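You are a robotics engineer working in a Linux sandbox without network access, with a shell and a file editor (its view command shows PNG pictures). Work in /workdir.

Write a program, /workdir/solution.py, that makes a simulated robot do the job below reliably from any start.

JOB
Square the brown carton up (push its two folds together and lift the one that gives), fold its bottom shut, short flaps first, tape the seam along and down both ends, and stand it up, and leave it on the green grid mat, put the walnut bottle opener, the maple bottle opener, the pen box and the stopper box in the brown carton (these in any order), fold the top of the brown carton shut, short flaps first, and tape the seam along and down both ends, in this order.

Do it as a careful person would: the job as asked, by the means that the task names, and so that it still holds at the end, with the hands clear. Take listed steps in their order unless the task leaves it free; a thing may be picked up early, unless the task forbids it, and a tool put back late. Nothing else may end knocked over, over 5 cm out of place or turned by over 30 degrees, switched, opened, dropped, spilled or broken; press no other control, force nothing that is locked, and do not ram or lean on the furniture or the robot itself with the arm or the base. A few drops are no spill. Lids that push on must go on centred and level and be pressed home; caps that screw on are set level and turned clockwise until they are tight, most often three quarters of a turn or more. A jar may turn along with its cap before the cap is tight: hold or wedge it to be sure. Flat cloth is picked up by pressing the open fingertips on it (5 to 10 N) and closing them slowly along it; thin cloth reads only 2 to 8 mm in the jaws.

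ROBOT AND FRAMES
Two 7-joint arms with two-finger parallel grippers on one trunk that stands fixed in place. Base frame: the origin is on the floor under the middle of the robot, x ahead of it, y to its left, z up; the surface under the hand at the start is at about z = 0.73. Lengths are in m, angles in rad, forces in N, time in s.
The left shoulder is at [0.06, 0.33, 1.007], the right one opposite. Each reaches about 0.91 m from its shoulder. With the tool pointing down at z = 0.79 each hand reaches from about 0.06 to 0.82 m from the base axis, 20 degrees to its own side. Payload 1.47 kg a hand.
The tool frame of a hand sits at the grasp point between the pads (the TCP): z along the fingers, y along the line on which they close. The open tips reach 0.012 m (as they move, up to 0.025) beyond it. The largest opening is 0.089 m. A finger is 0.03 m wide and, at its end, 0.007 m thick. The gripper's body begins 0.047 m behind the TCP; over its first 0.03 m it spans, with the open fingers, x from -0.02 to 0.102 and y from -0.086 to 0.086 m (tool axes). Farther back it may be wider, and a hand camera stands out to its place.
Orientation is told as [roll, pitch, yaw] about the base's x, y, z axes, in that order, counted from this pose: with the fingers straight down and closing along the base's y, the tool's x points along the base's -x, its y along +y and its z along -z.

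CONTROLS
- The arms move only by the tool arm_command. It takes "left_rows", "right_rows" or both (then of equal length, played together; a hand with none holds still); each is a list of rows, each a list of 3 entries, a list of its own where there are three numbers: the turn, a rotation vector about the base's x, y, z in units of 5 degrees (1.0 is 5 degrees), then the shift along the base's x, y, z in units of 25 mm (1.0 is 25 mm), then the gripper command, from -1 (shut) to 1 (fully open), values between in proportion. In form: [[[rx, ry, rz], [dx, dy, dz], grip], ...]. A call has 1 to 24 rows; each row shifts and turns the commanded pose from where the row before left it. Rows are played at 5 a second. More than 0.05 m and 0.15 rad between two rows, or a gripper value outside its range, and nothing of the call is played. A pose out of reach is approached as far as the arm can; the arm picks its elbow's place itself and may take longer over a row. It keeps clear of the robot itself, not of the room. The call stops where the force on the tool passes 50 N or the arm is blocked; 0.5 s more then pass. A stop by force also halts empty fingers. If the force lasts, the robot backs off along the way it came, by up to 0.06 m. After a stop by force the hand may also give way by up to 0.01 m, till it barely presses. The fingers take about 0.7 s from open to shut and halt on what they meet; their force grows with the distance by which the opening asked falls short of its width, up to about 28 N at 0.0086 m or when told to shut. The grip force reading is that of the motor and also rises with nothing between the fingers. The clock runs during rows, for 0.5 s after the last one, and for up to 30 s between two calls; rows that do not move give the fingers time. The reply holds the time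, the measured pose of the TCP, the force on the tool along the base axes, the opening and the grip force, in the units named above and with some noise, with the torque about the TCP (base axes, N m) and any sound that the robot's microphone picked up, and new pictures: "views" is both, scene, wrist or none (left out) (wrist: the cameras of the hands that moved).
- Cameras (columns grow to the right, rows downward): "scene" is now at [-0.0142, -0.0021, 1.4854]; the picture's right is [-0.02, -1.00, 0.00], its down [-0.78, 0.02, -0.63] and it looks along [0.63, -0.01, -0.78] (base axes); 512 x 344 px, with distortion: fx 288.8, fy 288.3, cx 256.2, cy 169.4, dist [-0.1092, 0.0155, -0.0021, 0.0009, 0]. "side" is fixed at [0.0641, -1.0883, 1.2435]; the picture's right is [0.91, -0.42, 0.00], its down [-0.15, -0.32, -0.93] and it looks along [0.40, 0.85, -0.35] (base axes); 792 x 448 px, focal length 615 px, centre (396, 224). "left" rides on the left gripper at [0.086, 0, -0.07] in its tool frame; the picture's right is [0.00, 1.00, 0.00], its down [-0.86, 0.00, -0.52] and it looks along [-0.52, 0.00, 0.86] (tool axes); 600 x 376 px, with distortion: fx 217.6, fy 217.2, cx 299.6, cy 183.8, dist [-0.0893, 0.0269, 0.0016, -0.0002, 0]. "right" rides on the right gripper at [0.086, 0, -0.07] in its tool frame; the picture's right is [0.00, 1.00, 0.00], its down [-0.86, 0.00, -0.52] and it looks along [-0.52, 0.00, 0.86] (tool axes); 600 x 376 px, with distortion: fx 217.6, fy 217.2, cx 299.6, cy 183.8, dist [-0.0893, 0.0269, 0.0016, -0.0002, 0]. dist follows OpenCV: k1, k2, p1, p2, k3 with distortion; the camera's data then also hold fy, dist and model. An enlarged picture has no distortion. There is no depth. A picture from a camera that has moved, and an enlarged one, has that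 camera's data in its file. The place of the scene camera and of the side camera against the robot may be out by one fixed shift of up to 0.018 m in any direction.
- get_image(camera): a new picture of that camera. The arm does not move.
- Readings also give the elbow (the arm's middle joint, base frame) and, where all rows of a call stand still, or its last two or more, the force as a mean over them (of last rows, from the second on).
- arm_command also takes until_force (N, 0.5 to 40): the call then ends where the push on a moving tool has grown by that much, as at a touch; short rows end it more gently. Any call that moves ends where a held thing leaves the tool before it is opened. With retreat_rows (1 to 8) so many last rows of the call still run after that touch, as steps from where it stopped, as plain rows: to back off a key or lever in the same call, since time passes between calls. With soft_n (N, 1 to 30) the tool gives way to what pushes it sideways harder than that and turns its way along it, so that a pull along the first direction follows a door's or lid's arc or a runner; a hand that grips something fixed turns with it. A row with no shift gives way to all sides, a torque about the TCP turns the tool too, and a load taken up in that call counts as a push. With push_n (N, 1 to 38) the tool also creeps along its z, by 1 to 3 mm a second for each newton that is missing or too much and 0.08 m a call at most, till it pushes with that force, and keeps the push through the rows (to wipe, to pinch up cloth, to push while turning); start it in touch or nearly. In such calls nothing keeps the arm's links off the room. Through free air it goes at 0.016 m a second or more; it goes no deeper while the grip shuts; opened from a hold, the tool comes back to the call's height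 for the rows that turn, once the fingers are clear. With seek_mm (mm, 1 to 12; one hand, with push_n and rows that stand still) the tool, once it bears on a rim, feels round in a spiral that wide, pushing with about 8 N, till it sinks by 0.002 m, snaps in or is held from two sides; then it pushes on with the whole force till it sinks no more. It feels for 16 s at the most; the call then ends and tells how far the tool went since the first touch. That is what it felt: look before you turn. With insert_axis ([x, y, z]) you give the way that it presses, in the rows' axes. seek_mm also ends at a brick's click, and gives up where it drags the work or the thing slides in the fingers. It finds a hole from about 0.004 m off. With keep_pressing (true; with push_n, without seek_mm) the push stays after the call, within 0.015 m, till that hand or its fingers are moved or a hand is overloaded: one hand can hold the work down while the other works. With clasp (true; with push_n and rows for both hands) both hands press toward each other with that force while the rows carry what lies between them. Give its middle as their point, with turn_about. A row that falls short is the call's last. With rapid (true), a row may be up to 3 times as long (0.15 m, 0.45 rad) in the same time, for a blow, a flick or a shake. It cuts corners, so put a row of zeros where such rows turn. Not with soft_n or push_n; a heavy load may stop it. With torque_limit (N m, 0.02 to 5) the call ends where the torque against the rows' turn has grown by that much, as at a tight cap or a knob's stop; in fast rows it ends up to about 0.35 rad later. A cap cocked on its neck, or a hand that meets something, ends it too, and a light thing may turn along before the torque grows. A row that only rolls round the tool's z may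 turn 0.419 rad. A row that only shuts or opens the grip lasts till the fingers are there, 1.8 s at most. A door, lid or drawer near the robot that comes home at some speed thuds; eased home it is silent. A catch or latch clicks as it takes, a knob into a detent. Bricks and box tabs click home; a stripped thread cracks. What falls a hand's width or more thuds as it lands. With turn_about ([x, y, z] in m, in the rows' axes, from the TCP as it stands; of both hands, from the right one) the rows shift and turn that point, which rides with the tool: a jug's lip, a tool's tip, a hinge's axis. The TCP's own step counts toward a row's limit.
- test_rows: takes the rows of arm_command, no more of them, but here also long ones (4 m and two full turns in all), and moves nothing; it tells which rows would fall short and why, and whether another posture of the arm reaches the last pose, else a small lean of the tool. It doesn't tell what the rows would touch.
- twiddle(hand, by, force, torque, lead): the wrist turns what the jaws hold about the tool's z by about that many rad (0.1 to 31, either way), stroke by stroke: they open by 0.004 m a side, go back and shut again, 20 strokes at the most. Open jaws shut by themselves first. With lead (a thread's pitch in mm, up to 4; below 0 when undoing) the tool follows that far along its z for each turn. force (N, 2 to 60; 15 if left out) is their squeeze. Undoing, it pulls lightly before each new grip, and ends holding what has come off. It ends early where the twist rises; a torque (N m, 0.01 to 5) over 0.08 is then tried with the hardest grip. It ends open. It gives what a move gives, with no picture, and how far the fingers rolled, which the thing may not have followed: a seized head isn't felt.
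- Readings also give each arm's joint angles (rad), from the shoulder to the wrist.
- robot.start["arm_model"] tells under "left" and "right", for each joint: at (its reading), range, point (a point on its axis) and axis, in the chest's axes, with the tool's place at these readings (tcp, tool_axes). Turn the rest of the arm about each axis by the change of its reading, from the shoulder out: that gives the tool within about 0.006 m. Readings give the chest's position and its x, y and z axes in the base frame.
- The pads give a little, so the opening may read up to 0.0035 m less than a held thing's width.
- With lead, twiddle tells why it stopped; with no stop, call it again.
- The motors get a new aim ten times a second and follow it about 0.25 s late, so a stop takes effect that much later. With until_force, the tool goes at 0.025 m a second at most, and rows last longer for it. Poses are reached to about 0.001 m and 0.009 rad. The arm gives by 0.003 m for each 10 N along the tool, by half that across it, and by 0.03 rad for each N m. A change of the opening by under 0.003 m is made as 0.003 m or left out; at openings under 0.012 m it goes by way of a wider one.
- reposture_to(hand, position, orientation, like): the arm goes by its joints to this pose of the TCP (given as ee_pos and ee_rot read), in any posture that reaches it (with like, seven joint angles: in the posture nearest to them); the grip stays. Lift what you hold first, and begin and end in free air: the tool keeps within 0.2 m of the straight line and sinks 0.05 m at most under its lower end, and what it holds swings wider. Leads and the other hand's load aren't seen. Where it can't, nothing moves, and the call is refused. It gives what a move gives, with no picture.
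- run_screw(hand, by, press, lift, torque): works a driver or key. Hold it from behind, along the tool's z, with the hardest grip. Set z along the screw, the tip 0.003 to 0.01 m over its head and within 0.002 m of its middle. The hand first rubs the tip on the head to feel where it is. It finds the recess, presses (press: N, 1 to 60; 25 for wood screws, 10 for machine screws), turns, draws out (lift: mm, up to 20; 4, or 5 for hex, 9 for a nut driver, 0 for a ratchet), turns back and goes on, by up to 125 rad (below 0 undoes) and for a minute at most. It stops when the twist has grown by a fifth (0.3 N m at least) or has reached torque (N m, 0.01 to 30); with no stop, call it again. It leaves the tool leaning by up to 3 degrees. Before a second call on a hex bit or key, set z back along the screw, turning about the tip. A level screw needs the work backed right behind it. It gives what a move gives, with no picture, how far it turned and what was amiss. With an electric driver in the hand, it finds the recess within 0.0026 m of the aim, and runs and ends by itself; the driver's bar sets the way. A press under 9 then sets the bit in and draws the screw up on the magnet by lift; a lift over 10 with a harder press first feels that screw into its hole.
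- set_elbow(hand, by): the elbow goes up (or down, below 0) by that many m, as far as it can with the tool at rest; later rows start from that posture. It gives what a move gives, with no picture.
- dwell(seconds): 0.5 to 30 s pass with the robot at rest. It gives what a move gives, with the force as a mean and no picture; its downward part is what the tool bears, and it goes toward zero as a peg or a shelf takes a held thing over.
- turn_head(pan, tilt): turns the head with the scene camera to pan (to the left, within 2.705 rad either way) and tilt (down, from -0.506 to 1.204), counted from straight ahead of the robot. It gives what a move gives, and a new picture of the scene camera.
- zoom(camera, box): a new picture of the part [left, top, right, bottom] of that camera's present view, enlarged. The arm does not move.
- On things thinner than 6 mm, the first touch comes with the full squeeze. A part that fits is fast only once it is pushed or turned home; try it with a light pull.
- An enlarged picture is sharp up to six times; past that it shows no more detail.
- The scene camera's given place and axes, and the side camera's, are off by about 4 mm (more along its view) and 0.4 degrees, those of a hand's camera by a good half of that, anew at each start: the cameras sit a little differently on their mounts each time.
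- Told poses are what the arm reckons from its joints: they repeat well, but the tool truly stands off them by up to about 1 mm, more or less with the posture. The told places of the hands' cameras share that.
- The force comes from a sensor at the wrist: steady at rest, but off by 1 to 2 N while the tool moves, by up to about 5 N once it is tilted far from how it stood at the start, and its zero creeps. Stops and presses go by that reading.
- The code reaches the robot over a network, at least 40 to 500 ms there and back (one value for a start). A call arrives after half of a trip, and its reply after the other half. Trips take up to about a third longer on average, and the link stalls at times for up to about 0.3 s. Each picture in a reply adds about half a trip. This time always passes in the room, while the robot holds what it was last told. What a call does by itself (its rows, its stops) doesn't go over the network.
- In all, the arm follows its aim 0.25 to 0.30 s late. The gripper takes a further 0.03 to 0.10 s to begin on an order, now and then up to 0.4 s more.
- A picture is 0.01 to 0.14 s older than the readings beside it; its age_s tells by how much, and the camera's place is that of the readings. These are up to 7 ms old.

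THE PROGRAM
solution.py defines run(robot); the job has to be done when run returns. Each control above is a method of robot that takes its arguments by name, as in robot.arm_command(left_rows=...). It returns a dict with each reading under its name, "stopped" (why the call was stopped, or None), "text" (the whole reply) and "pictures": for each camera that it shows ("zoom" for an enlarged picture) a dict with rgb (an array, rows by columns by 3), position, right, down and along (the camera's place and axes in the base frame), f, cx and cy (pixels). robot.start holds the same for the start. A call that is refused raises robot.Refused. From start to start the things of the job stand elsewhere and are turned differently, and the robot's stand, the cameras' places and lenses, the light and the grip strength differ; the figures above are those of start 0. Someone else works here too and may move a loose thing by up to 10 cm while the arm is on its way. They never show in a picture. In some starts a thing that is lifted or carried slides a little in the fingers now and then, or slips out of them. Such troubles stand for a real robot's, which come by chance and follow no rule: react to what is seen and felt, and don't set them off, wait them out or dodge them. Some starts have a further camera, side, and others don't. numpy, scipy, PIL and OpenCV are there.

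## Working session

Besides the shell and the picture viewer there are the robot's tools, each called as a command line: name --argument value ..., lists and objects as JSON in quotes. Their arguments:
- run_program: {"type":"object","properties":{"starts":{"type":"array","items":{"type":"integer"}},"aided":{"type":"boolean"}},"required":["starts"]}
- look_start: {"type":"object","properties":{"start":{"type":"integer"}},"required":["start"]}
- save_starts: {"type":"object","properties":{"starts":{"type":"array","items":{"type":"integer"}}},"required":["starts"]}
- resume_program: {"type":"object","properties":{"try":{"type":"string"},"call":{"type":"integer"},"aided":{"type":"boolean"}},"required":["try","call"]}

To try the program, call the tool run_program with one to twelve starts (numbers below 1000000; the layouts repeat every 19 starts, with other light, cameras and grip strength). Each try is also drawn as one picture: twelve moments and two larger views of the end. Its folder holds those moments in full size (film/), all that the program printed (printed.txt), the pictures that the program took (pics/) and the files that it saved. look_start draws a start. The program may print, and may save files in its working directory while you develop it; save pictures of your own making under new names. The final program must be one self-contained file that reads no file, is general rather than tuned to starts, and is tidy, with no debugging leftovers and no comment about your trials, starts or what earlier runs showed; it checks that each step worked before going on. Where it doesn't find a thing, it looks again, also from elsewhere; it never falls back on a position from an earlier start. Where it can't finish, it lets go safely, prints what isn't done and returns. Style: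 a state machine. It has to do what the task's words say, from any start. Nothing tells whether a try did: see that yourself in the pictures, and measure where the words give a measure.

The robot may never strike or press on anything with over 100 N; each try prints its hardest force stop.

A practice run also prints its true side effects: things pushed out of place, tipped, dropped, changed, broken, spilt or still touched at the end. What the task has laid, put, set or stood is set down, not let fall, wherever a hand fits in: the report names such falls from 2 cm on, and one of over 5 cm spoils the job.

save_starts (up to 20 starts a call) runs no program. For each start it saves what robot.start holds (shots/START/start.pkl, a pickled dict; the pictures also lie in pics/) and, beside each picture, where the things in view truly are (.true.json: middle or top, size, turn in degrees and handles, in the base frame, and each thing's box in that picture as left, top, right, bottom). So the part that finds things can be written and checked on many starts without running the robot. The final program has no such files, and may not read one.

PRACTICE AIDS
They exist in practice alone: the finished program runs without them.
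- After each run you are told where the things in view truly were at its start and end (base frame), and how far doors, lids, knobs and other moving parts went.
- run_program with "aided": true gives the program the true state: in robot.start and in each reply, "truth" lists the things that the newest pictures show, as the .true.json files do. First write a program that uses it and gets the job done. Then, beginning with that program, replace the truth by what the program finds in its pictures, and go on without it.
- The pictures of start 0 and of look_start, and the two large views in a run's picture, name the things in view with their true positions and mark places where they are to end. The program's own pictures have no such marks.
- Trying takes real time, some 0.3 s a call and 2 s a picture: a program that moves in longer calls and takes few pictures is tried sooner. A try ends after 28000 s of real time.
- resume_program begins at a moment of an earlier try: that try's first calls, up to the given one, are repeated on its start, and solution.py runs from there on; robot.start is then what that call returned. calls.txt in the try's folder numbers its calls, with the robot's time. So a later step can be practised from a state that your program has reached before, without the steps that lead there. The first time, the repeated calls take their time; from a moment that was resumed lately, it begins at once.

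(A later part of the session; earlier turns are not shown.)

```bash
cd /workdir; sed -n 1,430p src/d_job.py
```

```text
# ---------------------------------------------------------------- the job

STEPS = ('square the carton', 'fold and tape its bottom', 'stand it up on the mat',
         *(f'put the {name} in' for name in GOODS), 'fold and tape its top', 'leave the tape gun in its place')

# The state that takes over after trouble in a state; any other state is tried again.
FALLBACK = {
    'survey': 'review_mat',
    **dict.fromkeys(('make_room', 'square', 'upend', 'overfold'), 'review'),
    **dict.fromkeys(('short_flaps', 'straighten', 'long_flaps', 'shut', 'check_tape', 'turn_over', 'shift_carton',
                     'seek_good'), 'review_carton'),
    **dict.fromkeys(('first_end', 'seam', 'last_end', 'down_end'), 'leave_seam'),
    **dict.fromkeys(('take_gun', 'flip_gun', 'topple_gun', 'lift_gun', 'put_gun'), 'review_gun'),
    **dict.fromkeys(('pick', 'draw_in', 'fetch', 'stow', 'retrieve'), 'review_goods'),
}
MOST_VISITS = 12


class Job:
    """The state machine: each state is a method that returns the name of the next one."""

    def __init__(self, robot):
        self.robot = robot
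        self.arms = Arms(robot)
        self.eyes = Eyes(robot, self.arms)
        self.visits = Counter()
        self.done = set()
        self.mat = self.box = self.work = self.flaps = None
        self.upright = self.barred = self.holding_flaps = False
        # The gun: where it lies and belongs; the hand's lean on it, and its pose as planned with and as first seen.
        self.gun = self.gun_home = self.hold = self.first_seen = None
        self.lean = UPRIGHT
        # Taping: each hand's force in free air, the height at which the roller presses, and where the seam ends.
        self.free = {}
        self.ride = self.far = None
        # The goods still to pack and their places; a free spot within easy reach; how the present one is held.
        self.waiting, self.goods = list(GOODS), {}
        self.spot = self.choice = self.held = None
        # The carton's inside as it looked before the present good, and where in there that good has fallen.
        self.contents = self.fallen = None

    def stage(self, state):
        return state, self.upright, len(self.waiting)

    def step(self, state):
        self.visits[self.stage(state)] += 1
        if self.visits[self.stage(state)] > MOST_VISITS:
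            return 'give_up'
        try:
            return getattr(self, state)()
        except (Trouble, self.robot.Refused) as trouble:
            print(f'{state}: {trouble}')
            return FALLBACK.get(state, state)

    # -- after trouble

    def back_off(self, *hands):
        """Lowers what the hands hold till it stands, opens them a little, draws them back and parks them."""
        arms = self.arms
        for hand in hands:
            arms.sync(hand)
            if arms.loads.pop(hand, None):
                arms.shift(hand, (TABLE - arms.point[hand][2]) * EZ, step=0.005, touch=4)
        arms.move(**{hand: [Aim(width=min(arms.width(hand) + 0.02, WIDEST), rows=4)] for hand in hands})
        back = {hand: arms.point[hand] - 0.04 * arms.axes[hand][:, 2] for hand in hands if arms.point[hand][2] < 1.04}
        if back:
            with suppress(Trouble, self.robot.Refused):
                arms.move(step=0.02, **{hand: [Aim(point), Aim(vec(*point[:2], max(1.04, point[2])))] for hand, point in back.items()})
        arms.park(*hands)

    def review_mat(self):
        for hand in HANDS[::-1]:
            self.arms.swing_to(hand, LOOKOUT[hand], HAND_DOWN, POSTURE['lookout'][hand])
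        return 'survey'

    def review(self):
        """Sees how far the carton has been opened and stood up."""
        self.back_off(*HANDS)
        self.box = self.eyes.any_carton(self.mat)
        if self.box.point[2] > TABLE:
            return 'overfold'
        return 'upend' if self.box.shear > 35 else 'make_room'

    def review_carton(self):
        """Sees where the carton stands and how far its flaps are folded."""
        self.back_off(*HANDS)
        self.holding_flaps = False
        self.box, self.flaps = self.eyes.standing_carton(self.box, OPEN, SHORTS_IN, HALF_SHUT, SHUT, free='left')
        if abs(self.box.shear - 90) > 8 and max(self.flaps) < 25 and not self.upright:
            return 'overfold'
        if apart(self.box, self.work) > 0.03:
            return 'shift_carton'
        if self.upright and self.waiting:
            return 'seek_good'
        if min(self.flaps) > 75:
            return 'check_tape'
        if min(self.flaps) > 22:
            return 'shut'
        return 'straighten' if self.barred else 'short_flaps'

    def review_gun(self):
        if 'right' in self.arms.loads and self.gun.rest == 'plate':
            return 'put_gun'
        self.back_off('right')
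        self.gun = self.eyes.gun(self.gun_home, (0.25, 0.3), free='right')
        return 'take_gun'

    def review_goods(self):
        if 'left' not in self.arms.loads:
            return 'review_carton'
        self.arms.go('left', Aim(vec(*self.arms.point['left'][:2], self.hub()[2])), step=0.02)
        return 'fetch'

    def give_up(self):
        """Sets down what the hands hold and takes them away."""
        last = [move for hand, move in zip(HANDS, (self.fetch, self.put_gun)) if hand in self.arms.loads]
        for move in (*last, lambda: self.back_off(*HANDS)):
            with suppress(Trouble, self.robot.Refused):
                move()
        print('Not done:', '; '.join(step for step in STEPS if step not in self.done))
        return 'stop'

    # -- looking round

    def see_carton(self, *expected):
        """Finds the standing carton anew; it has to be square, at the work place, and its upper flaps about as expected."""
        box, flaps = self.eyes.standing_carton(self.box, *expected)
        self.box = Place(*box.point, box.yaw)
        if abs(box.shear - 90) > 8 or np.abs(flaps - np.array(expected)).min(axis=0).max() > 25:
            raise Trouble('the carton is not folded as it should be')
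        if apart(box, self.work) > 0.035:
            raise Trouble('the carton is not at the work place')
        return self.box

    def find_good(self, name):
        return self.eyes.good(name, Place(*self.mat.at(0.04, 0.38, 0), 0), (0.28, 0.33), free='left')

    def survey(self):
        """Sees the mat with each hand's camera from both sides, which trues the cameras."""
        arms, eyes = self.arms, self.eyes
        lane = {'left': 0.05, 'right': -0.3}
        arms.move(**{hand: [Aim(vec(0.45, lane[hand], 1.03), HAND_DOWN, WIDEST)] for hand in HANDS})
        views = [eyes.glance(hand) for hand in HANDS]
        for hand in HANDS:
            arms.swing_to(hand, vec(0.62, lane[hand], 1.03), tool(-EZ, EX), POSTURE['park'][hand])
            views.append(eyes.glance(hand))
        arms.park(*HANDS)
        eyes.face_table()
        self.mat = eyes.calibrate(views)
        return 'find_things'

    def find_things(self):
        self.goods = {name: self.find_good(name) for name in GOODS}
        self.gun = self.gun_home = self.eyes.gun(Place(*self.mat.at(0, -0.35, 0), 0), (0.2, 0.16), free='right')
        self.box = Place(*self.mat.at(0, 0.075, 0), 0, FLAT_SHEAR)
        return 'make_room'

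    def obstacles(self):
        shapes = [good_shape(name, place) for name, place in self.goods.items()] + [gun_shape(self.gun_home)]
        return np.vstack([footprint(shape) for shape in shapes])

    def goods_edge(self):
        """The y of the goods' rightmost corner."""
        return min(good_shape(name, place)[0][:, 1].min() for name, place in self.goods.items())

    def work_place(self, slack, z):
        """Where both hands reach the carton best, at most some way before the middle of the mat, and clear of the goods."""
        x, y, _ = self.mat.point
        return Place(np.clip(0.55, x - slack, x + 0.04),
                     np.clip(-0.15, y - 0.04, min(y + 0.09, self.goods_edge() - 0.145)), z, WORK_YAW)

    # -- squaring

    def make_room(self):
        """Slides the flat carton till there is room for the fingers at both of its folds."""
        arms, mat, obstacles = self.arms, self.mat.point, self.obstacles()
        flat = self.box = self.eyes.lying_carton(self.box, free='left')
        centre = flat.at(0, -0.075, 0)

        def moved(x, y, yaw):
            return Place(*(centre + vec(x, y, 0)), flat.yaw + yaw)

        def room(place):
            away = FLAT[1] / 2 + 0.023
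            gaps = [clearance(Place(*place.at(0, side * away, 0), place.yaw), (0.1, 0.03), obstacles) for side in (1, -1)]
            return min(*gaps, arms.spare_reach('left', Aim(place.at(0, away, 0.17), HAND_DOWN)))

        def depth(place):
            return prism(place, rectangle(*FLAT), 0, 0)[:, 0].max()

        def merit(slide):
            place = moved(*slide)
            swept = min(clearance(moved(*(share * slide)), FLAT, obstacles) for share in (0.25, 0.5, 0.75, 1))
            if swept < least or depth(place) > deepest or place.point[0] < mat[0] - 0.09:
                return -1
            return min(room(place), 0.016) - 0.04 * np.linalg.norm(slide[:2]) - 0.0001 * abs(slide[2]) - 0.00005 * abs(place.yaw)

        now = moved(0, 0, 0)
        if room(now) > 0.005:
            return 'square'
        least, deepest = min(0.005, clearance(now, FLAT, obstacles)), max(depth(now), mat[0] + 0.14)
        goal = moved(*max(vec(*product(np.arange(-0.1, 0.045, 0.01), np.arange(-0.08, 0.085, 0.01), range(-16, 17, 4))), key=merit))
        if room(goal) < room(now) + 0.003:
            if room(now) > 0:
                return 'square'
            raise Trouble('there is no room at the folds of the flat carton')
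        top = (2 * BOARD + tip_reach(0.08)) * EZ
        arms.go('right', Aim(centre + 0.2 * EZ, tool(-EZ, flat.ex), 0.08), Aim(centre + top + 0.03 * EZ))
        arms.go('right', Aim(centre + top + 0.004 * EZ), step=0.015, rest=3)
        arms.press('right', -EZ, 8, arms.force('right'), 2500, 0.015)
        arms.go('right', Aim(arms.point['right'] + goal.point - centre, tool(-EZ, goal.ex)), step=0.005, swing=0.03)
        arms.shift('right', 0.15 * EZ)
        arms.park('right')
        return 'make_room'

    def square(self):
        """Pushes the folds together with the sides of the fingers till the carton gives, and opens it past square."""
        arms, mat, flat = self.arms, self.mat.point, self.box
        corner = flat.at(0, -0.11, 0)
        fold = {'left': flat.at(0, 0.11, 0), 'right': corner + 0.15 * (sin(flat.shear) * EZ - cos(flat.shear) * flat.ey)}
        out = {hand: SIDE[hand] * flat.ey for hand in HANDS}
        beside = {hand: vec(*fold[hand][:2], max(TABLE, fold[hand][2] - 0.012)) + 0.021 * out[hand] for hand in HANDS}
        for hand in HANDS:
            arms.swing_to(hand, beside[hand] + 0.17 * EZ, tool(-EZ, out[hand]), POSTURE['fold'][hand])
        if apart(flat, self.eyes.lying_carton(flat, above='left')) > 0.012:
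            raise Trouble('the flat carton has been moved')
        arms.move(**{hand: [Aim(beside[hand] + 0.08 * EZ, width=0.05)] for hand in HANDS})
        arms.approach(**{hand: [Aim(beside[hand] + 0.025 * EZ)] for hand in HANDS})
        arms.shift('left', -0.003 * out['left'])
        if not arms.shift('right', -0.026 * out['right'], step=0.001, touch=4):
            raise Trouble('the folds were not where they were seen')
        arms.shift('right', -0.005 * out['right'], rest=2)

        contact = vec(-0.015, 0, 0.018)
        axes = dict(arms.axes)
        offset = {hand: arms.point[hand] + axes[hand] @ contact - fold[hand] for hand in HANDS}
        left_end = min(self.goods_edge() - 0.065, max(0.0, mat[1] + 0.11))
        stage = vec(np.clip(0.57 + 0.4 * left_end, mat[0] - 0.08, mat[0] + 0.09), left_end - 0.22, TABLE)

        def hold(opened, raised, lean, carried):
            """Both hands at the folds, with the carton opened and its front wall raised about their corner."""
            yaw = turn(EZ, -flat.yaw * carried)
            along, pivot = yaw @ flat.ey, corner + (stage - corner) * carried
            left = pivot + yaw @ offset['left'] + 0.22 * (cos(raised) * along + sin(raised) * EZ)
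            right = pivot + yaw @ offset['right'] + 0.15 * (sin(opened - raised) * EZ - cos(opened - raised) * along)
            left_axes, right_axes = turn(np.cross(EZ, along), lean) @ yaw @ axes['left'], yaw @ axes['right']
            return Aim(left - left_axes @ contact, left_axes), Aim(right - right_axes @ contact, right_axes)

        def through(*keys):
            for begin, end in zip(vec(*keys), vec(*keys)[1:]):
                count = int(np.abs((end - begin) * [1, 1, 1, 40]).max() / 2.5) + 1
                left, right = zip(*(hold(*key) for key in np.linspace(begin, end, count + 1)[1:]))
                arms.move(left=left, right=right)
            return np.linalg.norm(arms.force('left'))

        # The carton gives most readily while its folds are about level; if it holds out, they are rocked.
        shut, level = (flat.shear, 0, 0, 0), (52, 22, 0, 0)
        if through(shut, level) > 16 and through(level, (58, 18, 0, 0), (58, 30, 0, 0), level) > 16:
            through(level, shut)
            raise Trouble('the carton did not give')
        through(level, (65, 36, 8, 0.5), (90, 45, 10, 1), (115, 52, 10, 1), (105, 42, 14, 1), (98, 25, 22, 1), (95, 8, 24, 1))
        arms.shift('right', -0.06 * EY, step=0.004)
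        arms.shift('left', 0.025 * EY, step=0.003)
        arms.move(left=[Aim(arms.point['left'] + vec(0, 0.03, 0.12)), Aim(arms.point['left'] + vec(-0.05, 0.12, 0.25))],
                  right=[Aim(arms.point['right'] + vec(0, -0.03, 0.08)), Aim(arms.point['right'] + vec(0, -0.1, 0.15))])
        arms.park('right')
        self.box = Place(stage[0], stage[1] + 0.11, TABLE, 0, 60)
        return 'upend'

    def upend(self):
        """Takes the lying carton by its upper bottom flap and stands it on its top flaps."""
        arms = self.arms
        box = self.eyes.lying_carton(self.box)
        if box.shear < 35:
            raise Trouble('the carton has not stayed open')
        hinge = box.at(-HALF_HIGH, 0.04 - HALF_WIDE * cos(box.shear), 0.15 * sin(box.shear) + 0.005)

        def pitched(degrees):
            return box.axes @ turn(EY, degrees) @ turn(EZ, -45) @ tool(EX, -EY)

        flap = hinge + box.axes @ vec(-0.064, 0, 0.003)
        raised = hinge + box.axes @ turn(EY, 25) @ vec(-0.064, 0, 0)
        ahead = pitched(25)[:, 2]
        arms.swing_to('left', vec(0.52, flap[1] + 0.03, 1.02), pitched(25), POSTURE['upend'])
        arms.go('left', Aim(flap - 0.07 * ahead + 0.07 * EZ, width=0.08), Aim(flap - 0.06 * ahead), Aim(flap), step=0.02)
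        arms.go('left', *(Aim(flap + (raised - flap) * k, width=0.08 * (1 - k), rows=2) for k in (0.25, 0.5, 0.75, 1)),
                rest=4)
        x = 0.06 + max(self.mat.point[0] - 0.085, min(box.point[0], 0.55)) - box.point[0]
        y = 0.07 - HALF_WIDE * cos(box.shear)
        arms.go('left', Aim(raised + 0.02 * box.ex + 0.07 * EZ, pitched(45)), Aim(box.at(x - 0.02, y, 0.27), pitched(80)),
                Aim(box.at(x + 0.005, y, 0.27), pitched(100)), step=0.01, swing=0.05)
        arms.go('left', Aim(box.at(x + 0.005, y, 0.249)), Aim(box.at(x, y, 0.239), pitched(90)), step=0.005, swing=0.05)
        arms.go('left', Aim(width=0.04, rows=4), Aim(box.at(x, y + 0.05, 0.30)), Aim(box.at(x - 0.05, y + 0.25, 0.33)), step=0.025)
        centre = box.at(x - HALF_WIDE * sin(box.shear), y - 0.04, ON_FLAPS - TABLE)
        self.box = Place(*centre, box.yaw, box.shear)
        return 'overfold'

    def overfold(self):
        """Bends the upright creases past square, so that they stay so, and sets the carton at the work place."""
        arms = self.arms
        box, _ = self.eyes.standing_carton(self.box, OPEN)

        def hold(place, lift):
            axes = turn(EZ, place.shear - 90) @ leaning(place.ex, -place.ex, 15)
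            return {hand: Aim(place.at(0, SIDE[hand] * HALF_LONG, 0.101 + lift), axes) for hand in HANDS}

        for hand, aim in hold(box, 0.085).items():
            arms.swing_to(hand, aim.point, aim.axes, POSTURE['pinch'][hand])
        arms.move(step=0.02, **{hand: [Aim(width=0.05, rows=2), aim, Aim(width=0, rows=5)] for hand, aim in hold(box, 0).items()})
        work = self.work_place(0.06, box.point[2])
        near = box.point - 0.02 * EX
        keys = [hold(box, 0.01)] + [hold(Place(*near, box.yaw, shear), 0.01) for shear in (140, 90)]
        keys += [hold(Place(*(near + (work.point - near) * k), box.yaw + (work.yaw - box.yaw) * k), 0.01)
                 for k in np.linspace(0.2, 1, 5)]
        arms.move(step=0.015, swing=0.06, **{hand: [key[hand] for key in keys] for hand in HANDS})
        arms.move(step=0.005, **{hand: [aim, Aim(width=0.04, rows=4)] for hand, aim in hold(work, 0).items()})
        arms.move(step=0.02, **{hand: [aim] for hand, aim in hold(work, 0.06).items()})
        self.box = self.work = work
        return 'short_flaps'

    # -- flaps

    def short_flaps(self):
        """Folds both short flaps against each other; the right hand's open fingers end holding both down."""
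        arms = self.arms
        box = self.see_carton(OPEN, SHORTS_IN)
        self.done.add('square the carton')

        def on_flap(side, x, angle, radius, gap):
            """A point over the outer face of a short flap."""
            gap += BOARD / 2
            return box.at(x, side * (HALF_LONG - radius * sin(angle) + gap * cos(angle)),
                          HALF_HIGH - 0.004 + radius * cos(angle) + gap * sin(angle))

        def left(angle, radius=0.0, gap=0.0):
            lean = np.interp(angle, [40, 90], [20, 38])
            axes = leaning(box.ey, box.ey, lean)
            tip = on_flap(1, 0.018, angle, radius + np.interp(angle, [0, 55], [0.06, 0.041]), gap + FINGER_HALF * abs(cos(angle + lean)))
            return Aim(tip - tip_reach(0) * axes[:, 2], axes, 0)

        def right(angle, radius=0.0, gap=0.0):
            tip = on_flap(-1, 0.018, angle, radius + np.interp(angle, [0, 55, 90], [0.065, 0.056, 0.067]), gap)
            return Aim(tip + WIDEST / 2 * box.ey + tip_reach(WIDEST) * EZ, tool(-EZ, box.ex), WIDEST)

        arms.wind('left', Aim(box.at(0.018, HALF_LONG + 0.06, 0.19), left(0).axes, 0))
        arms.wind('right', right(0, 0.082, 0.015))
        arms.move(left=[left(0, 0.042, 0.02)], right=[right(0, 0.047, 0.015)])
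        arms.move(left=[left(0, 0, 0.015)], right=[right(0, 0, 0.015)], step=0.02)
        both = np.linspace(0, 55, 12)
        if arms.move(left=[left(a) for a in both], right=[right(a) for a in both], touch=12):
            self.barred = True
            raise Trouble('the short flaps are barred')
        arms.go('left', *(left(a) for a in np.linspace(60, 96, 8)))
        arms.go('right', *(right(a) for a in np.linspace(60, 93, 8)), rest=2)
        arms.go('left', Aim(arms.point['left'] + 0.02 * EZ + 0.01 * box.ey), Aim(box.at(0.0, HALF_LONG + 0.06, 0.15)), step=0.02)
        return 'long_flaps'

    def pinch_flap(self, side, angle, *keys):
        """Takes a long flap by the middle of its edge, and leads it through some places of the carton and angles of its own."""
        def pinch(box, angle, lift=0.0, width=None):
            roll = turn(box.ey, -side * angle)
            return Aim(box.at(side * HALF_WIDE, 0, HALF_HIGH) + roll @ ((FLAP + lift) * EZ), roll @ tool(-EZ, -box.ey), width)

        above = pinch(self.box, angle, 0.07)
        self.arms.swing_to('right', above.point, above.axes, POSTURE['fold']['right'])
        self.arms.go('right', Aim(width=0.05, rows=4), pinch(self.box, angle), Aim(width=0, rows=5), *(pinch(*key) for key in keys),
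                     Aim(width=0.05, rows=4), pinch(*keys[-1], 0.07), step=0.012, swing=0.05)

    def straighten(self):
        """Bends each long flap back a little, since one that leans in bars the way of the short ones."""
        self.barred = False
        for side in (1, -1):
            self.pinch_flap(side, 0, (self.box, -16), (self.box, -3))
        return 'review_carton'

    def shift_carton(self):
        """Brings a carton that has been moved back to the work place: by its near flap, or clasped if it is shut."""
        if self.flaps[0] > 60:
            self.carry(self.box, [(self.work, 0)])
        else:
            self.pinch_flap(-1, self.flaps[0], (self.work, self.flaps[0]))
        self.box = self.work
        return 'review_carton'

    def crease(self, hand, angle, back=0.0, lift=0.0, width=None):
        """A hand at the end of a long flap: the left hand takes the near one, the right hand the far one."""
        side, box = SIDE[hand], self.box
        roll = turn(box.ey, side * angle)
        axes = roll @ leaning(side * box.ey, side * box.ey, 57)
        point = box.at(-side * HALF_WIDE, side * 0.106, HALF_HIGH) + roll @ (0.064 * EZ)
        return Aim(point - back * axes[:, 2] + lift * EZ, axes, width)

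    def long_flaps(self):
        """Creases each long flap with a pinch, so that it stays leaning in over the short ones."""
        arms, box = self.arms, self.box
        for hand in HANDS:
            if hand == 'right':
                arms.go(hand, Aim(arms.point[hand] + 0.11 * EZ), self.crease(hand, 18, 0.0, 0.06, 0.07), step=0.03)
            arms.go(hand, self.crease(hand, 18, 0.015, 0.05, 0.07), self.crease(hand, 18), Aim(width=0, rows=5), step=0.02)
            arms.go(hand, *(self.crease(hand, angle) for angle in np.linspace(22, 68, 11)))
        arms.move(**{hand: [self.crease(hand, angle) for angle in np.linspace(63, 42, 5)] for hand in HANDS})
        arms.move(step=0.02, **{hand: [Aim(width=0.03, rows=3), self.crease(hand, 42, 0.08)] for hand in HANDS})
        arms.move(**{hand: [Aim(box.at(0, SIDE[hand] * 0.24, 0.2), leaning(box.ex, SIDE[hand] * box.ey, 20))] for hand in HANDS})
        return 'shut'

    def shut(self):
        """Presses both long flaps flat with the left hand's fingers astride the seam, and holds them so."""
        arms = self.arms
        box = self.see_carton(HALF_SHUT, SHUT)
        axes = leaning(-box.ey, box.ey, 40)

        def astride(angle, lift=0.0):
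            width = min(WIDEST, 2 * (HALF_WIDE - 0.057 * sin(angle) + BOARD / 2 * cos(angle)))
            tips = box.at(0, 0.075, HALF_HIGH + 0.057 * cos(angle) + BOARD / 2 * sin(angle) + lift)
            return Aim(tips - axes @ vec(-0.015, 0, tip_reach(width)), axes, width)

        arms.go('left', Aim(box.at(0, 0.2, 0.2), axes, WIDEST), astride(36, 0.04), rest=2)
        self.free['left'] = arms.force('left')
        arms.go('left', astride(36), *(astride(angle) for angle in np.linspace(40, 90, 13)), astride(90, -0.007), step=0.015, rest=2)
        self.press_flaps()
        self.holding_flaps = True
        return 'take_gun'

    def press_flaps(self):
        self.arms.press('left', -EZ, 17, self.free['left'], 1800, 0.015)

    # -- tape
```

```bash
cd /workdir; sed -n 430,900p src/d_job.py
```

```text
    def gun_grasp(self, gun, lift=0.0, tip=0.0, width=None):
        """The right hand at the gun, which may be lifted, or tipped onto its right rim."""
        grip = gun_grip(gun, *self.lean)
        rim, tipped = gun.at(0, -0.055, -GUN_HEIGHT), turn(gun.ex, tip)
        point = rim + tipped @ (grip.point - rim) - lift * grip.axes[:, 2]
        return self.arms.reachable('right', Aim(point, tipped @ grip.axes, width))

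    def least_lean(self, gun):
        """The pitch and roll of the most upright grip on the gun that the arm reaches and that is clear of the carton."""
        def cost(lean):
            return np.hypot(lean[0], 2 * lean[1]) + 8000 * max(0, 0.008 - self.room_at_carton(gun_grip(gun, *lean)))

        for lean in sorted(product(range(-20, 31, 10), range(-30, 31, 10)), key=cost):
            if self.arms.spare_reach('right', gun_grip(gun, *lean)) > 0.02:
                return lean
        raise Trouble('the tape gun is out of reach')

    def gun_ready(self):
        """The pose beside the carton in which the wrist is already bent back, and its joint angles."""
        joints = vec(*POSTURE['tape'])
        joints[0] += self.box.point[1] + 0.2
        return Aim(*self.arms.chain['right'].forward(joints)[:2]), joints

    def roller(self, along, over, tilt):
        """The right hand's pose that puts the roller at a place in the seam's plane, with the handle leaning ahead."""
        box = self.box
        gun = turn(-box.ex, tilt) @ np.column_stack([-EZ, -box.ey, -box.ex])
        return Aim(box.at(0, along, TOP + over) + gun @ (self.hold.point - GUN_ROLLER), gun @ self.hold.axes)

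    def roller_place(self):
        """Where the roller is, in the numbers that roller() takes."""
        point, axes = self.arms.pose('right')
        gun = self.box.axes.T @ axes @ self.hold.axes.T
        _, along, height = self.box.local(point) - gun @ (self.hold.point - GUN_ROLLER)
        return along, height - TOP, np.arctan2(-gun[1, 0], -gun[2, 0]) / DEG

    def see_hold(self):
        """Takes account of how the gun has shifted in the fingers, unless that is too much to tape with."""
        _, _, deeper, pitch, _ = self.eyes.gun_in_hand() - self.first_seen
        if abs(pitch) > 6.5 or abs(deeper) > 0.008:
            raise Trouble('the tape gun has turned in the fingers')
        trust = pitch ** 2 / (pitch ** 2 + 2 ** 2)
        self.hold = Aim(GUN_GRASP + trust * deeper * EZ, turn(EY, trust * pitch) @ GUN_HOLD)

    def find_gun_below(self, gun):
        grip = gun_grip(gun, *self.lean)
        view = Aim(grip.point + grip.axes @ vec(-0.04, 0, -0.147), grip.axes, WIDEST)
        self.arms.go('right', self.arms.reachable('right', view), step=0.03)
        return self.eyes.gun(gun, above='right')

    def take_gun(self):
        arms = self.arms
        self.lean = self.least_lean(self.gun)
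        above = self.gun_grasp(self.gun, 0.16)
        arms.go('right', Aim(vec(min(above.point[0] - 0.05, 0.6), min(above.point[1], self.box.point[1] - 0.28), 1.05)))
        arms.swing_to('right', above.point, above.axes, POSTURE['gun'])
        gun = self.find_gun_below(self.gun)
        self.lean = self.least_lean(gun)
        if gun_moved(gun, self.gun) and not gun_moved(self.gun, self.gun_home) and self.lean == UPRIGHT:
            self.gun_home = gun
        self.gun = gun
        thick = RESTS[gun.rest].thick
        arms.go('right', self.gun_grasp(gun, 0.12, width=thick + 0.028), self.gun_grasp(gun, 0.06), step=0.02)
        arms.approach(right=[self.gun_grasp(gun)])
        self.done.discard(STEPS[-1])
        arms.grasp('right', GUN, 0.8 * thick, 1.35 * thick)
        if gun.rest != 'plate':
            return 'flip_gun' if gun.rest == 'hub' else 'topple_gun'
        if not self.holding_flaps or self.lean != UPRIGHT or gun_moved(gun, self.gun_home):
            arms.go('right', self.gun_grasp(gun, 0.02), step=0.005)
            arms.go('right', self.gun_grasp(gun, 0.16), step=0.02)
            return 'put_gun'
        self.first_seen = self.eyes.gun_in_hand()
        return 'lift_gun'

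    def flip_gun(self):
        """Turns the gun end over end. It is held by its tail, where its weight makes it swing in the fingers."""
        arms, gun = self.arms, self.gun
        tail = vec(0.4, self.gun_home.point[1], TABLE + GUN_HEIGHT + 0.004)

        def arc(end, ahead, degrees):
            """Where the tail is when it is raised about the nose."""
            return end + 0.28 * ((1 - cos(degrees)) * ahead + sin(degrees) * EZ)

        start = arms.point['right']
        arms.go('right', *(Aim(arc(start, gun.ex, degrees)) for degrees in (15, 30, 45, 60)), Aim(start + 0.33 * EZ), step=0.015)
        arms.swing_to('right', tail + vec(0.06, 0, 0.33), tool(-EZ, EX), POSTURE['park']['right'])
        arms.go('right', Aim(axes=leaning(EX, EX, 50), rows=12), Aim(rows=3), Aim(axes=leaning(EX, -EX, 30), rows=16))
        arms.go('right', *(Aim(arc(tail, EX, degrees)) for degrees in (60, 45, 30, 15, 3)), step=0.012)
        arms.go('right', Aim(tail - 0.005 * EZ), step=0.003, touch=5)
        arms.release('right', 0.05)
        return 'review_gun'

    def topple_gun(self):
        """Slides the gun, which stands on edge, to where there is room round it, and tips it over onto its plate."""
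        arms, gun = self.arms, self.gun
        fall = sin(RESTS[gun.rest].rolled) * gun.ey
        arm, axes = arms.point['right'] - gun.at(0, 0, -GUN_HEIGHT) - 0.024 * fall, arms.axes['right']

        def tipped(foot, degrees):
            roll = turn(np.cross(EZ, fall), degrees)
            return Aim(foot + roll @ arm, roll @ axes)

        foot = vec(self.mat.point[0] - 0.03, self.gun_home.point[1] - 0.04, TABLE + 0.002) - 0.055 * fall
        foot += arms.reachable('right', tipped(foot, 44)).point - tipped(foot, 44).point
        arms.go('right', *(tipped(foot, degrees) for degrees in range(0, 45, 11)), step=0.01, swing=0.06)
        return 'review_gun'

    def lift_gun(self):
        """The gun's weight twists it in the fingers most while it is level, so it is tipped on the table and carried so."""
        arms, gun = self.arms, self.gun
        ready, joints = self.gun_ready()
        arms.go('right', *(self.gun_grasp(gun, 0, share * TIPPED) for share in (0.25, 0.5, 0.75, 1)),
                self.gun_grasp(gun, 0.02, TIPPED), step=0.005, swing=0.06)
        keys = np.linspace((*self.gun_grasp(gun, 0.1, TIPPED).point, gun.yaw - 180, gun.yaw - 90),
                           (*(ready.point + vec(0, 0.06, 0.02)), -115, -170), 5)
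        arms.go('right', *(Aim(key[:3], leaning(*(turn(EZ, yaw) @ EX for yaw in key[3:]), TIPPED)) for key in keys),
                step=0.015, swing=0.08)
        arms.swing_to('right', ready.point, ready.axes, joints)
        self.see_hold()
        return 'first_end'

    def first_end(self):
        """Sticks the tape to the right end wall and rolls it up that wall and onto the seam."""
        arms, box = self.arms, self.box
        wall = -END - ROLLER_RADIUS
        arms.go('right', self.roller(wall - 0.08, 0, -40), self.roller(wall - 0.03, -0.03, -40), step=0.03)
        self.see_hold()
        self.press_flaps()
        arms.go('right', self.roller(wall - 0.008, -TAIL, -40), step=0.01, rest=3)
        free = arms.force('right')
        along = wall - 0.008 + arms.press('right', box.ey, 5.2, free, 900, 0.03)
        edge = along - 0.006
        arms.heard('rip')
        for over, tilt in ((-0.032, -37), (-0.02, -33), (-0.008, -28)):
            arms.go('right', self.roller(along, over, tilt), step=0.004, rest=2)
            along += arms.press('right', box.ey, 5.2, free, 900, 0.008)
        arms.go('right', self.roller(along - 0.001, -0.002, -25), self.roller(edge + 0.0025, 0.009, -20),
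                self.roller(edge + 0.005, 0.018, -10), self.roller(edge + 0.03, 0.018, 10), step=0.005, swing=0.1, rest=3)
        if not arms.heard('rip'):
            raise Trouble('the tape did not stick to the end wall')
        self.free['right'] = arms.force('right')
        ride = 0.018 - arms.press('right', -EZ, 5.5, self.free['right'], 3000, 0.016)
        longer = (self.roller_place()[1] - ROLLER_RADIUS) / cos(10)
        self.hold = Aim(self.hold.point - longer * EX, self.hold.axes)
        self.ride, self.far = ride - longer * cos(10), edge + longer * sin(40) - 2 * wall
        arms.go('right', self.roller(-0.04, self.ride, 10), step=0.005)
        return 'seam'

    def seam(self):
        """The left hand makes way, and the roller goes along the seam, kept pressing."""
        arms, box = self.arms, self.box
        self.holding_flaps = False
        arms.shift('left', 0.025 * EZ, step=0.005)
        arms.go('left', Aim(box.at(0, 0.25, 0.17)), Aim(box.at(0, 0.35, 0.3), width=0.045))
        arms.swing_to('left', ASIDE, leaning(-box.ey, box.ey, 10), POSTURE['aside'])
        for leg in np.split(np.linspace((-0.04, 10), (self.far - 0.022, 65), 16)[1:], 3):
            arms.go('right', *(self.roller(along, self.ride - 0.002 * sin(tilt) ** 2, tilt) for along, tilt in leg), step=0.009, rest=2)
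            self.ride -= arms.press('right', -EZ, 5.2, self.free['right'], 1500, 0.01)
        return 'last_end'

    def last_end(self):
        """The left hand holds the carton down by its middle, since the roller is about to push it sideways."""
        arms, box = self.arms, self.box
        back = unit(box.ey - box.ex)
        axes = leaning(-back, back, 17)
        tips = box.at(0, 0, TOP) - axes @ vec(-FINGER_HALF, 0, tip_reach(0.045))
        arms.go('left', Aim(box.at(0, 0.2, 0.31), axes), Aim(box.at(0, 0.07, 0.21)), Aim(tips + 0.05 * EZ), Aim(tips + 0.004 * EZ), rest=3)
        arms.press('left', -EZ, 13, arms.force('left'), 1500, 0.028)
        return 'down_end'

    def down_end(self):
        """Rolls the tape over the edge and down the left end wall, and tips the gun till its blade cuts."""
        arms, box, far = self.arms, self.box, self.far
        arms.go('right', self.roller(far - 0.012, self.ride - 0.002, 66), self.roller(far - 0.004, 0.004, 67),
                self.roller(far - 0.001, -0.003, 68), self.roller(far - 0.001, -0.01, 70), step=0.003, rest=3)
        wall = far - 0.001 - arms.press('right', -box.ey, 5.2, self.free['right'], 900, 0.016)
        sag = -0.01 - self.roller_place()[1]
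        arms.go('right', self.roller(wall, sag - TAIL, 70), step=0.005, rest=2)
        arms.heard('snap')
        for tilt in (50, 41, 37, 32, 27):
            arms.go('right', self.roller(wall + max(0.0015, 0.0273 * sin(66 - tilt) - 0.012), sag - TAIL, tilt), swing=0.06, rest=2)
            if arms.heard('snap'):
                return 'leave_seam'
        raise Trouble('no cut was heard')

    def leave_seam(self):
        """Takes the gun off the carton, then the left hand unless it holds the flaps, and the gun back the way it came."""
        arms, box = self.arms, self.box
        along, over, tilt = self.roller_place()
        if over < 0.025:
            along += np.sign(along) * np.interp(abs(along), [HALF_LONG - 0.01, END], [0, 0.025])
            tilt = 60 if along > 0.1 else tilt
            arms.go('right', self.roller(along, over + 0.004, tilt), step=0.01)
        if not self.holding_flaps and arms.point['left'][2] < box.point[2] + 0.2:
            arms.shift('left', 0.03 * EZ, step=0.01)
            arms.go('left', Aim(box.at(0, 0.07, 0.21)), Aim(box.at(0, 0.2, 0.31)), Aim(ASIDE))
        way_back = [key for key in ((0.05, 0.07, 40), (-0.1, 0.07, 0), (-0.24, 0.04, -30)) if key[0] < along]
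        arms.go('right', self.roller(along, max(over, 0.03), tilt), *(self.roller(*key) for key in way_back), self.gun_ready()[0])
        return 'put_gun' if 'right' in arms.loads else 'review_gun'

    def put_gun(self):
        arms, home = self.arms, self.gun_home
        tip = TIPPED if self.lean == UPRIGHT else 0
        above = self.gun_grasp(home, 0.18, tip)
        arms.swing_to('right', above.point, above.axes, POSTURE['tipped'])
        arms.go('right', self.gun_grasp(home, 0.03, tip), step=0.02)
        arms.go('right', *(self.gun_grasp(home, 0.006, share * tip) for share in (1, 0.75, 0.5, 0.25, 0)), step=0.008, swing=0.08, rest=2)
        arms.go('right', self.gun_grasp(home, -0.002), step=0.003, touch=7)
        arms.release('right', 0.05)
        arms.go('right', self.gun_grasp(home, 0.07), step=0.02)
        self.gun = self.find_gun_below(home)
        if self.holding_flaps or gun_moved(self.gun, home):
            return 'take_gun'
        self.done.add(STEPS[-1])
        arms.go('right', self.gun_grasp(home, 0.25))
        return 'check_tape'

    def check_tape(self):
        """Looks at the seam and at both end walls; where tape is missing, another strip is laid."""
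        arms = self.arms
        box = self.see_carton(SHUT)
        shares = []
        for hand in HANDS:
            out = SIDE[hand] * box.ey
            arms.swing_to(hand, box.at(0, SIDE[hand] * 0.19, 0.15), leaning(out, out - 0.5 * box.ex, 28), POSTURE['fold'][hand])
            arms.go(hand, Aim(width=WIDEST))
            shares += self.eyes.tape_shares(box, hand)
        arms.move(**{hand: [Aim(box.at(0, SIDE[hand] * 0.27, 0.19))] for hand in HANDS})
        if min(shares) < 0.8:
            print('the tape does not cover the seam and both ends')
            arms.park(*HANDS)
            return 'shut'
        self.done.add('fold and tape its ' + ('top' if self.upright else 'bottom'))
        return 'finish' if self.upright else 'turn_over'

    # -- standing the carton up

    def clasp(self, place, roll, gap):
        """Both hands' fingertips at the end walls of the carton, which is rolled about its length."""
        aims, rolled = {}, turn(place.ey, roll)
        for hand, level in zip(HANDS, (110, 40)):
            pitch = np.interp(roll, [0, level, 180], [22, 0, -54])
            out = SIDE[hand] * place.ey
            axes = rolled @ tool(-cos(pitch) * out - sin(pitch) * EZ, EZ)
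            away = END + FINGER_HALF * abs(sin(pitch)) + gap
            over = -0.01 + np.sign(pitch) * FINGER_HALF * (1 - cos(pitch))
            aims[hand] = Aim(place.point + away * out + over * rolled[:, 2] - tip_reach(0.06) * axes[:, 2], axes, 0.06)
        return aims

    def carry(self, box, keys):
        """Clasps the carton, carries it through some places and rolls, sets it down at the last and lets go."""
        arms = self.arms

        def both(*poses):
            aims = [self.clasp(*pose) for pose in poses]
            return {hand: [aim[hand] for aim in aims] for hand in HANDS}

        for hand, aim in self.clasp(box, 0, 0.06).items():
            arms.swing_to(hand, aim.point + 0.1 * EZ, aim.axes, POSTURE['clasp'][hand])
        arms.move(step=0.025, rest=2, **both((box, 0, 0.05), (box, 0, 0.008)))
        free = {hand: arms.force(hand) for hand in HANDS}
        for gap in np.arange(-0.002, -0.016, -0.002):
            arms.move(step=0.004, rest=2, **both((box, 0, gap)))
            if min(SIDE[hand] * box.ey @ (arms.force(hand) - free[hand]) for hand in HANDS) > 7:
                break
        else:
            raise Trouble('the carton was not between the hands')
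        goal, roll = keys[-1]
        keys = [(Place(*box.at(0, 0, 0.025), box.yaw), 0), *keys[:-1], (Place(*goal.at(0, 0, 0.03), goal.yaw), roll)]
        arms.move(step=0.015, swing=0.1, **both(*((*key, gap) for key in keys)))
        arms.move(step=0.005, **both((Place(*goal.at(0, 0, 0.001), goal.yaw), roll, gap)))
        arms.move(step=0.003, **both((goal, roll, 0.01)))
        arms.move(**{hand: [Aim(aim.point + 0.02 * EZ), Aim(aim.point + 0.22 * EZ)] for hand, aim in self.clasp(goal, roll, 0.04).items()})
        self.box = self.work = goal

    def turn_over(self):
        work = self.work_place(0.042, TABLE + HALF_HIGH + 0.002)
        air = Place(work.point[0] - 0.03, work.point[1], 0.92, work.yaw)
        self.carry(self.see_carton(SHUT), [(air, roll) for roll in range(10, 181, 10)] + [(work, 180)])
        self.upright = True
        self.arms.park(*HANDS)
        self.see_carton(OPEN)
        self.done.add('stand it up on the mat')
        return 'seek_good'

    # -- filling

    def grip_on(self, name, place, way, pitch, roll):
        """The left hand's pose round a good, with its camera toward one of the good's ends."""
        good = GOODS[name]
        _, wide, high = good.size
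        ahead = way * place.ex
        axes = turn(ahead, roll) @ leaning(ahead, -ahead, pitch)
        lowest = max(0.003, high - 0.02 - 0.03 * sin(pitch) - wide * abs(sin(roll)))
        level = lowest + FINGER_HALF * sin(pitch) + (wide / 2 + 0.007) * abs(sin(roll))
        tips = vec(*place.point[:2], TABLE + level) + good.offset * ahead
        return Aim(tips - tip_reach(wide) * axes[:, 2], axes, wide + 0.022)

    def room_at_carton(self, aim):
        """The gap between the standing carton and a hand in a pose."""
        half = aim.width / 2 + 0.0415
        corners = vec(*([x, y, -0.06] for x in (-0.02, 0.02) for y in (-half, half)),
                      [0.102, 0.025, -0.07], [0.102, -0.025, -0.07], [-0.0625, 0, -0.115], [0, 0.052, -0.12], [0, -0.052, -0.12])
        seen = np.abs(self.box.local(aim.point + corners @ aim.axes.T)[:, :2]) - (HALF_WIDE, HALF_LONG)
        return seen.max(axis=1).min() - 0.005

    def best_grip(self, name, place, pitches, rolls):
        """The way, pitch and roll of the plainest grip that the arm reaches, or None."""
        back = self.arms.homeward('left', place.point)

        def merit(choice):
            aim = self.grip_on(name, place, *choice)
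            if self.arms.spare_reach('left', aim) < 0.005 or choice[0] * place.ex @ back > cos(35):
                return -np.inf
            return (1000 * min(self.room_at_carton(aim), 0.012) + 100 * min(self.arms.spare_reach('left', aim), 0.04)
                    - 0.5 * abs(choice[2]) - 0.1 * choice[1] - choice[0] * place.ex @ back)

        choice = max(product((1, -1), pitches, rolls), key=merit)
        return None if merit(choice) == -np.inf else choice

    def pick(self):
        arms, name = self.arms, self.waiting[0]
        place = self.goods[name]
        choice = self.best_grip(name, place, [GOODS[name].pitch], (0, 7, -7))
        direct = choice is not None and (place is self.spot or self.room_at_carton(self.grip_on(name, place, *choice)) > 0)
        if not direct:
            choice = self.best_grip(name, place, (15, 25, 35, 45), (0, 7, -7, 14, -14))
        if choice is None:
            return 'draw_in'
        grip = self.grip_on(name, place, *choice)
        arms.swing_to('left', self.over(grip), grip.axes, POSTURE['fill'])
        arms.go('left', Aim(grip.point - 0.12 * grip.axes[:, 2], width=grip.width))
        seen = self.eyes.good(name, place, above='left')
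        self.goods[name] = Place(*seen.point, place.yaw + (seen.yaw - place.yaw + 90) % 180 - 90)
        if apart(seen, place) > 0.02:
            arms.go('left', Aim(self.over(grip)))
            return 'pick'
        place = self.goods[name]
        grip = self.grip_on(name, place, *choice)
        arms.go('left', Aim(grip.point - 0.06 * grip.axes[:, 2], grip.axes), step=0.02)
        arms.approach(left=[grip])
        arms.grasp('left', name, 0.017, 0.052)
        self.held = grip.axes.T @ (vec(*place.point[:2], TABLE) - grip.point)
        self.spot = self.spot or place
        self.choice = choice
        arms.go('left', Aim(grip.point + 0.03 * EZ - 0.01 * grip.axes[:, 2]), Aim(self.over(grip)), step=0.025)
        return 'stow' if direct and not self.on_edge() else 'fetch'

    def draw_in(self):
        """Presses the fingertips on a good that lies too far off to be gripped, and drags it nearer."""
        arms, name = self.arms, self.waiting[0]
        place = self.goods[name]
        back = arms.homeward('left', place.point)
        axes = leaning(-back, back, 55)
        tips = vec(*place.point[:2], TABLE + GOODS[name].size[2] + 0.005)
        touch = Aim(tips - axes @ vec(-FINGER_HALF, 0, tip_reach(0)), axes, 0.015)
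        if arms.spare_reach('left', touch) < 0:
            raise Trouble(f'the {name} is out of reach')
        arms.swing_to('left', self.over(touch), axes, POSTURE['fill'])
        arms.go('left', Aim(touch.point + 0.03 * EZ, width=touch.width), touch, step=0.02, rest=3)
        arms.press('left', -EZ, 6, arms.force('left'), 1500, 0.018)
        arms.shift('left', 0.06 * back, step=0.005)
        arms.go('left', Aim(arms.point['left'] + 0.03 * EZ), Aim(self.over(touch)))
        return 'seek_good'

    def on_edge(self):
        """Whether the fingers hold a flat good by its faces."""
        return self.arms.width('left') < 0.031

    def over(self, grip):
        """A point in free air over a grip."""
        return grip.point - 0.1 * grip.axes[:, 2] + 0.11 * EZ + 0.04 * self.arms.homeward('left', grip.point)

    def hub(self):
        """A point in free air beside the carton."""
        return vec(self.box.point[0] - 0.03, self.box.point[1] + 0.33, 1.02)

    def set_down(self, point, slack):
        """Lowers the good to a point, and lets go where it touches unless that is too far above."""
        arms = self.arms
        for touch in (2.5, 4):
            arms.go('left', Aim(rows=2))
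            arms.go('left', Aim(point - 0.008 * EZ), step=0.003, touch=touch)
            if arms.point['left'][2] - point[2] < 0.008:
                break
        if arms.point['left'][2] - point[2] > slack:
            raise Trouble(f'the {self.waiting[0]} met something on its way down')
        arms.release('left', arms.width('left') + 0.009)

    def fetch(self):
        """Lays a good where the first one lay, within easy reach. One that is on edge is tilted, so that it lies down."""
        arms, name = self.arms, self.waiting[0]
        way, pitch, _ = self.choice
        place = Place(*self.spot.point, self.spot.yaw + (0 if way * self.spot.ex @ vec(0.9, -0.4, 0) > 0 else 180))
        level, *tilted = (self.grip_on(name, place, way, pitch, roll) for roll in (0, 45, -45))
        grip = max(tilted, key=self.room_at_carton) if self.on_edge() else level
        arms.swing_to('left', self.over(level), level.axes, POSTURE['fill'])
        arms.go('left', Aim(grip.point + 0.08 * EZ), Aim(grip.point + 0.04 * EZ, grip.axes), step=0.025)
        self.set_down(grip.point, 0.05)
        arms.go('left', Aim(grip.point - 0.06 * grip.axes[:, 2]), Aim(self.over(level), level.axes), step=0.025)
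        self.goods[name] = self.spot = place
        return 'pick' if apart(self.box, self.work) < 0.03 else 'review_carton'

    def in_carton(self, pitch, roll=0.0, yaw=0.0):
        """The left hand's axes in the carton, where it fits with its camera toward the right end."""
        return turn(EZ, yaw) @ turn(self.box.ey, roll) @ leaning(-self.box.ey, self.box.ey, pitch)

    def to_hub(self):
        self.arms.swing_to('left', self.hub(), self.in_carton(30), POSTURE['fill'])
        return self.see_carton(OPEN)

    def look_in(self):
        self.arms.go('left', Aim(self.box.at(0, 0.03, 0.205), self.in_carton(30), WIDEST, rows=4))
        return self.eyes.contents(self.box)

    @contextmanager
    def reaching_in(self, goal, pitch):
        """Takes the left hand down between the flaps to a pose, and out again whatever happens there."""
        arms, box = self.arms, self.box
        along = min(0.02, box.local(goal.point)[1])
        way_in = [Aim(box.at(0, along, 0.205), self.in_carton(30), goal.width),
                  Aim(box.at(0, along, 0.105), self.in_carton(max(17, pitch))), Aim(goal.point, goal.axes)]
        arms.go('left', Aim(box.at(0, 0.02, 0.245), way_in[0].axes), way_in[0], rest=2)
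        try:
            if arms.go('left', *way_in[1:], step=0.008, swing=0.04, touch=5):
                raise Trouble('the left hand met something on its way into the carton')
            yield
        finally:
            way_out = [aim for aim in way_in[:0:-1] if aim.point[2] > arms.point['left'][2]]
            arms.go('left', *way_out, Aim(way_in[0].point, way_in[0].axes), step=0.015, swing=0.06)

    def seek_good(self):
        """Looks for the present good: in the carton, where it may have fallen, and then on the table."""
        name = self.waiting[0]
        self.to_hub()
        contents = self.look_in()
        self.fallen = None if self.contents is None else newcomer(self.contents, contents)
        if self.fallen and self.visits[self.stage('retrieve')] < 3:
            return 'retrieve'
        if self.fallen:
            print(f'the {self.waiting.pop(0)} stays in the carton as it fell')
            return self.go_on(contents)
        self.go_on(contents)
        self.arms.park('left')
        self.goods[name] = self.find_good(name)
        return 'pick'

    def go_on(self, contents):
        self.contents = contents
        self.arms.go('left', Aim(self.hub()))
        if self.waiting:
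            return 'pick'
        self.arms.park('left')
        return 'short_flaps'

    def stow(self):
        """Lays the good in its berth: the stopper box on the floor at one end, the others on each other at the other."""
        name, box = self.waiting[0], self.to_hub()
        good = GOODS[name]
        under = sum(other.size[2] for key, other in GOODS.items()
                    if key not in self.waiting and other.berth[1] * good.berth[1] > 0)
        level = -HALF_HIGH + 1.5 * BOARD + under + good.size[1] / 2 * abs(sin(good.roll))
        berth = self.in_carton(good.pitch, good.roll, BERTH_YAW)
        down = box.at(*good.berth, level) - berth @ self.held
        with self.reaching_in(Aim(down + 0.03 * EZ, berth), good.pitch):
            self.set_down(down, 0.02)
            self.arms.shift('left', -0.012 * berth[:, 2], step=0.015)
        contents = self.look_in()
        if not newcomer(self.contents, contents):
```

```bash
cd /workdir; ls runs/083_start165 | head -80; cat runs/083_start165/printed.txt | head -50
```

```text
calls.txt
film
film.png
log.txt
m000_survey.pkl
m011_find_things.pkl
m016_make_room.pkl
m017_square.pkl
m027_review.pkl
m032_overfold.pkl
m035_review.pkl
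m039_overfold.pkl
m042_review.pkl
m046_overfold.pkl
m049_review.pkl
m053_overfold.pkl
m056_review.pkl
m060_overfold.pkl
m063_review.pkl
m067_overfold.pkl
m070_review.pkl
m074_overfold.pkl
m077_review.pkl
m081_overfold.pkl
m084_review.pkl
m088_overfold.pkl
m091_review.pkl
m095_overfold.pkl
m098_review.pkl
m102_overfold.pkl
m105_review.pkl
m109_overfold.pkl
m112_give_up.pkl
m112_review.pkl
m115_stop.pkl
pics
printed.txt
s026_square.json
s026_square.png
s034_overfold.json
s034_overfold.png
s041_overfold.json
s041_overfold.png
s048_overfold.json
s048_overfold.png
s055_overfold.json
s055_overfold.png
s062_overfold.json
s062_overfold.png
s069_overfold.json
s069_overfold.png
s076_overfold.json
s076_overfold.png
s083_overfold.json
s083_overfold.png
s090_overfold.json
s090_overfold.png
s097_overfold.json
s097_overfold.png
s104_overfold.json
s104_overfold.png
s111_overfold.json
s111_overfold.png
solution.py
v012_maple.pkl
v013_stopper.pkl
v014_walnut.pkl
v015_pen.pkl
v016_tape.pkl
v017_lying.pkl
v020_lying.pkl
v032_carton.pkl
v034_standing.pkl
v039_carton.pkl
v041_standing.pkl
v046_carton.pkl
v048_standing.pkl
v053_carton.pkl
v055_standing.pkl
v060_carton.pkl
0:survey 11:find_things 16:make_room 17:square !! square: stopped in row 21 (right hand): the force on the tool passed its limit at 50 N (the readings are from after the stop); the commanded pose is now the measured one
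27:review 32:overfold !! overfold: the standing carton was not found
35:review 39:overfold !! overfold: the standing carton was not found
42:review 46:overfold !! overfold: the standing carton was not found
49:review 53:overfold !! overfold: the standing carton was not found
56:review 60:overfold !! overfold: the standing carton was not found
63:review 67:overfold !! overfold: the standing carton was not found
70:review 74:overfold !! overfold: the standing carton was not found
77:review 81:overfold !! overfold: the standing carton was not found
84:review 88:overfold !! overfold: the standing carton was not found
91:review 95:overfold !! overfold: the standing carton was not found
98:review 102:overfold !! overfold: the standing carton was not found
105:review 109:overfold !! overfold: the standing carton was not found
112:review 112:give_up !! Not done: square the carton; fold and tape its bottom; stand it up on the mat; put the maple bottle opener in; put the stopper box in; put the walnut bottle opener in; put the pen box in; fold and tape its top; leave the tape gun in its place
real 344
```

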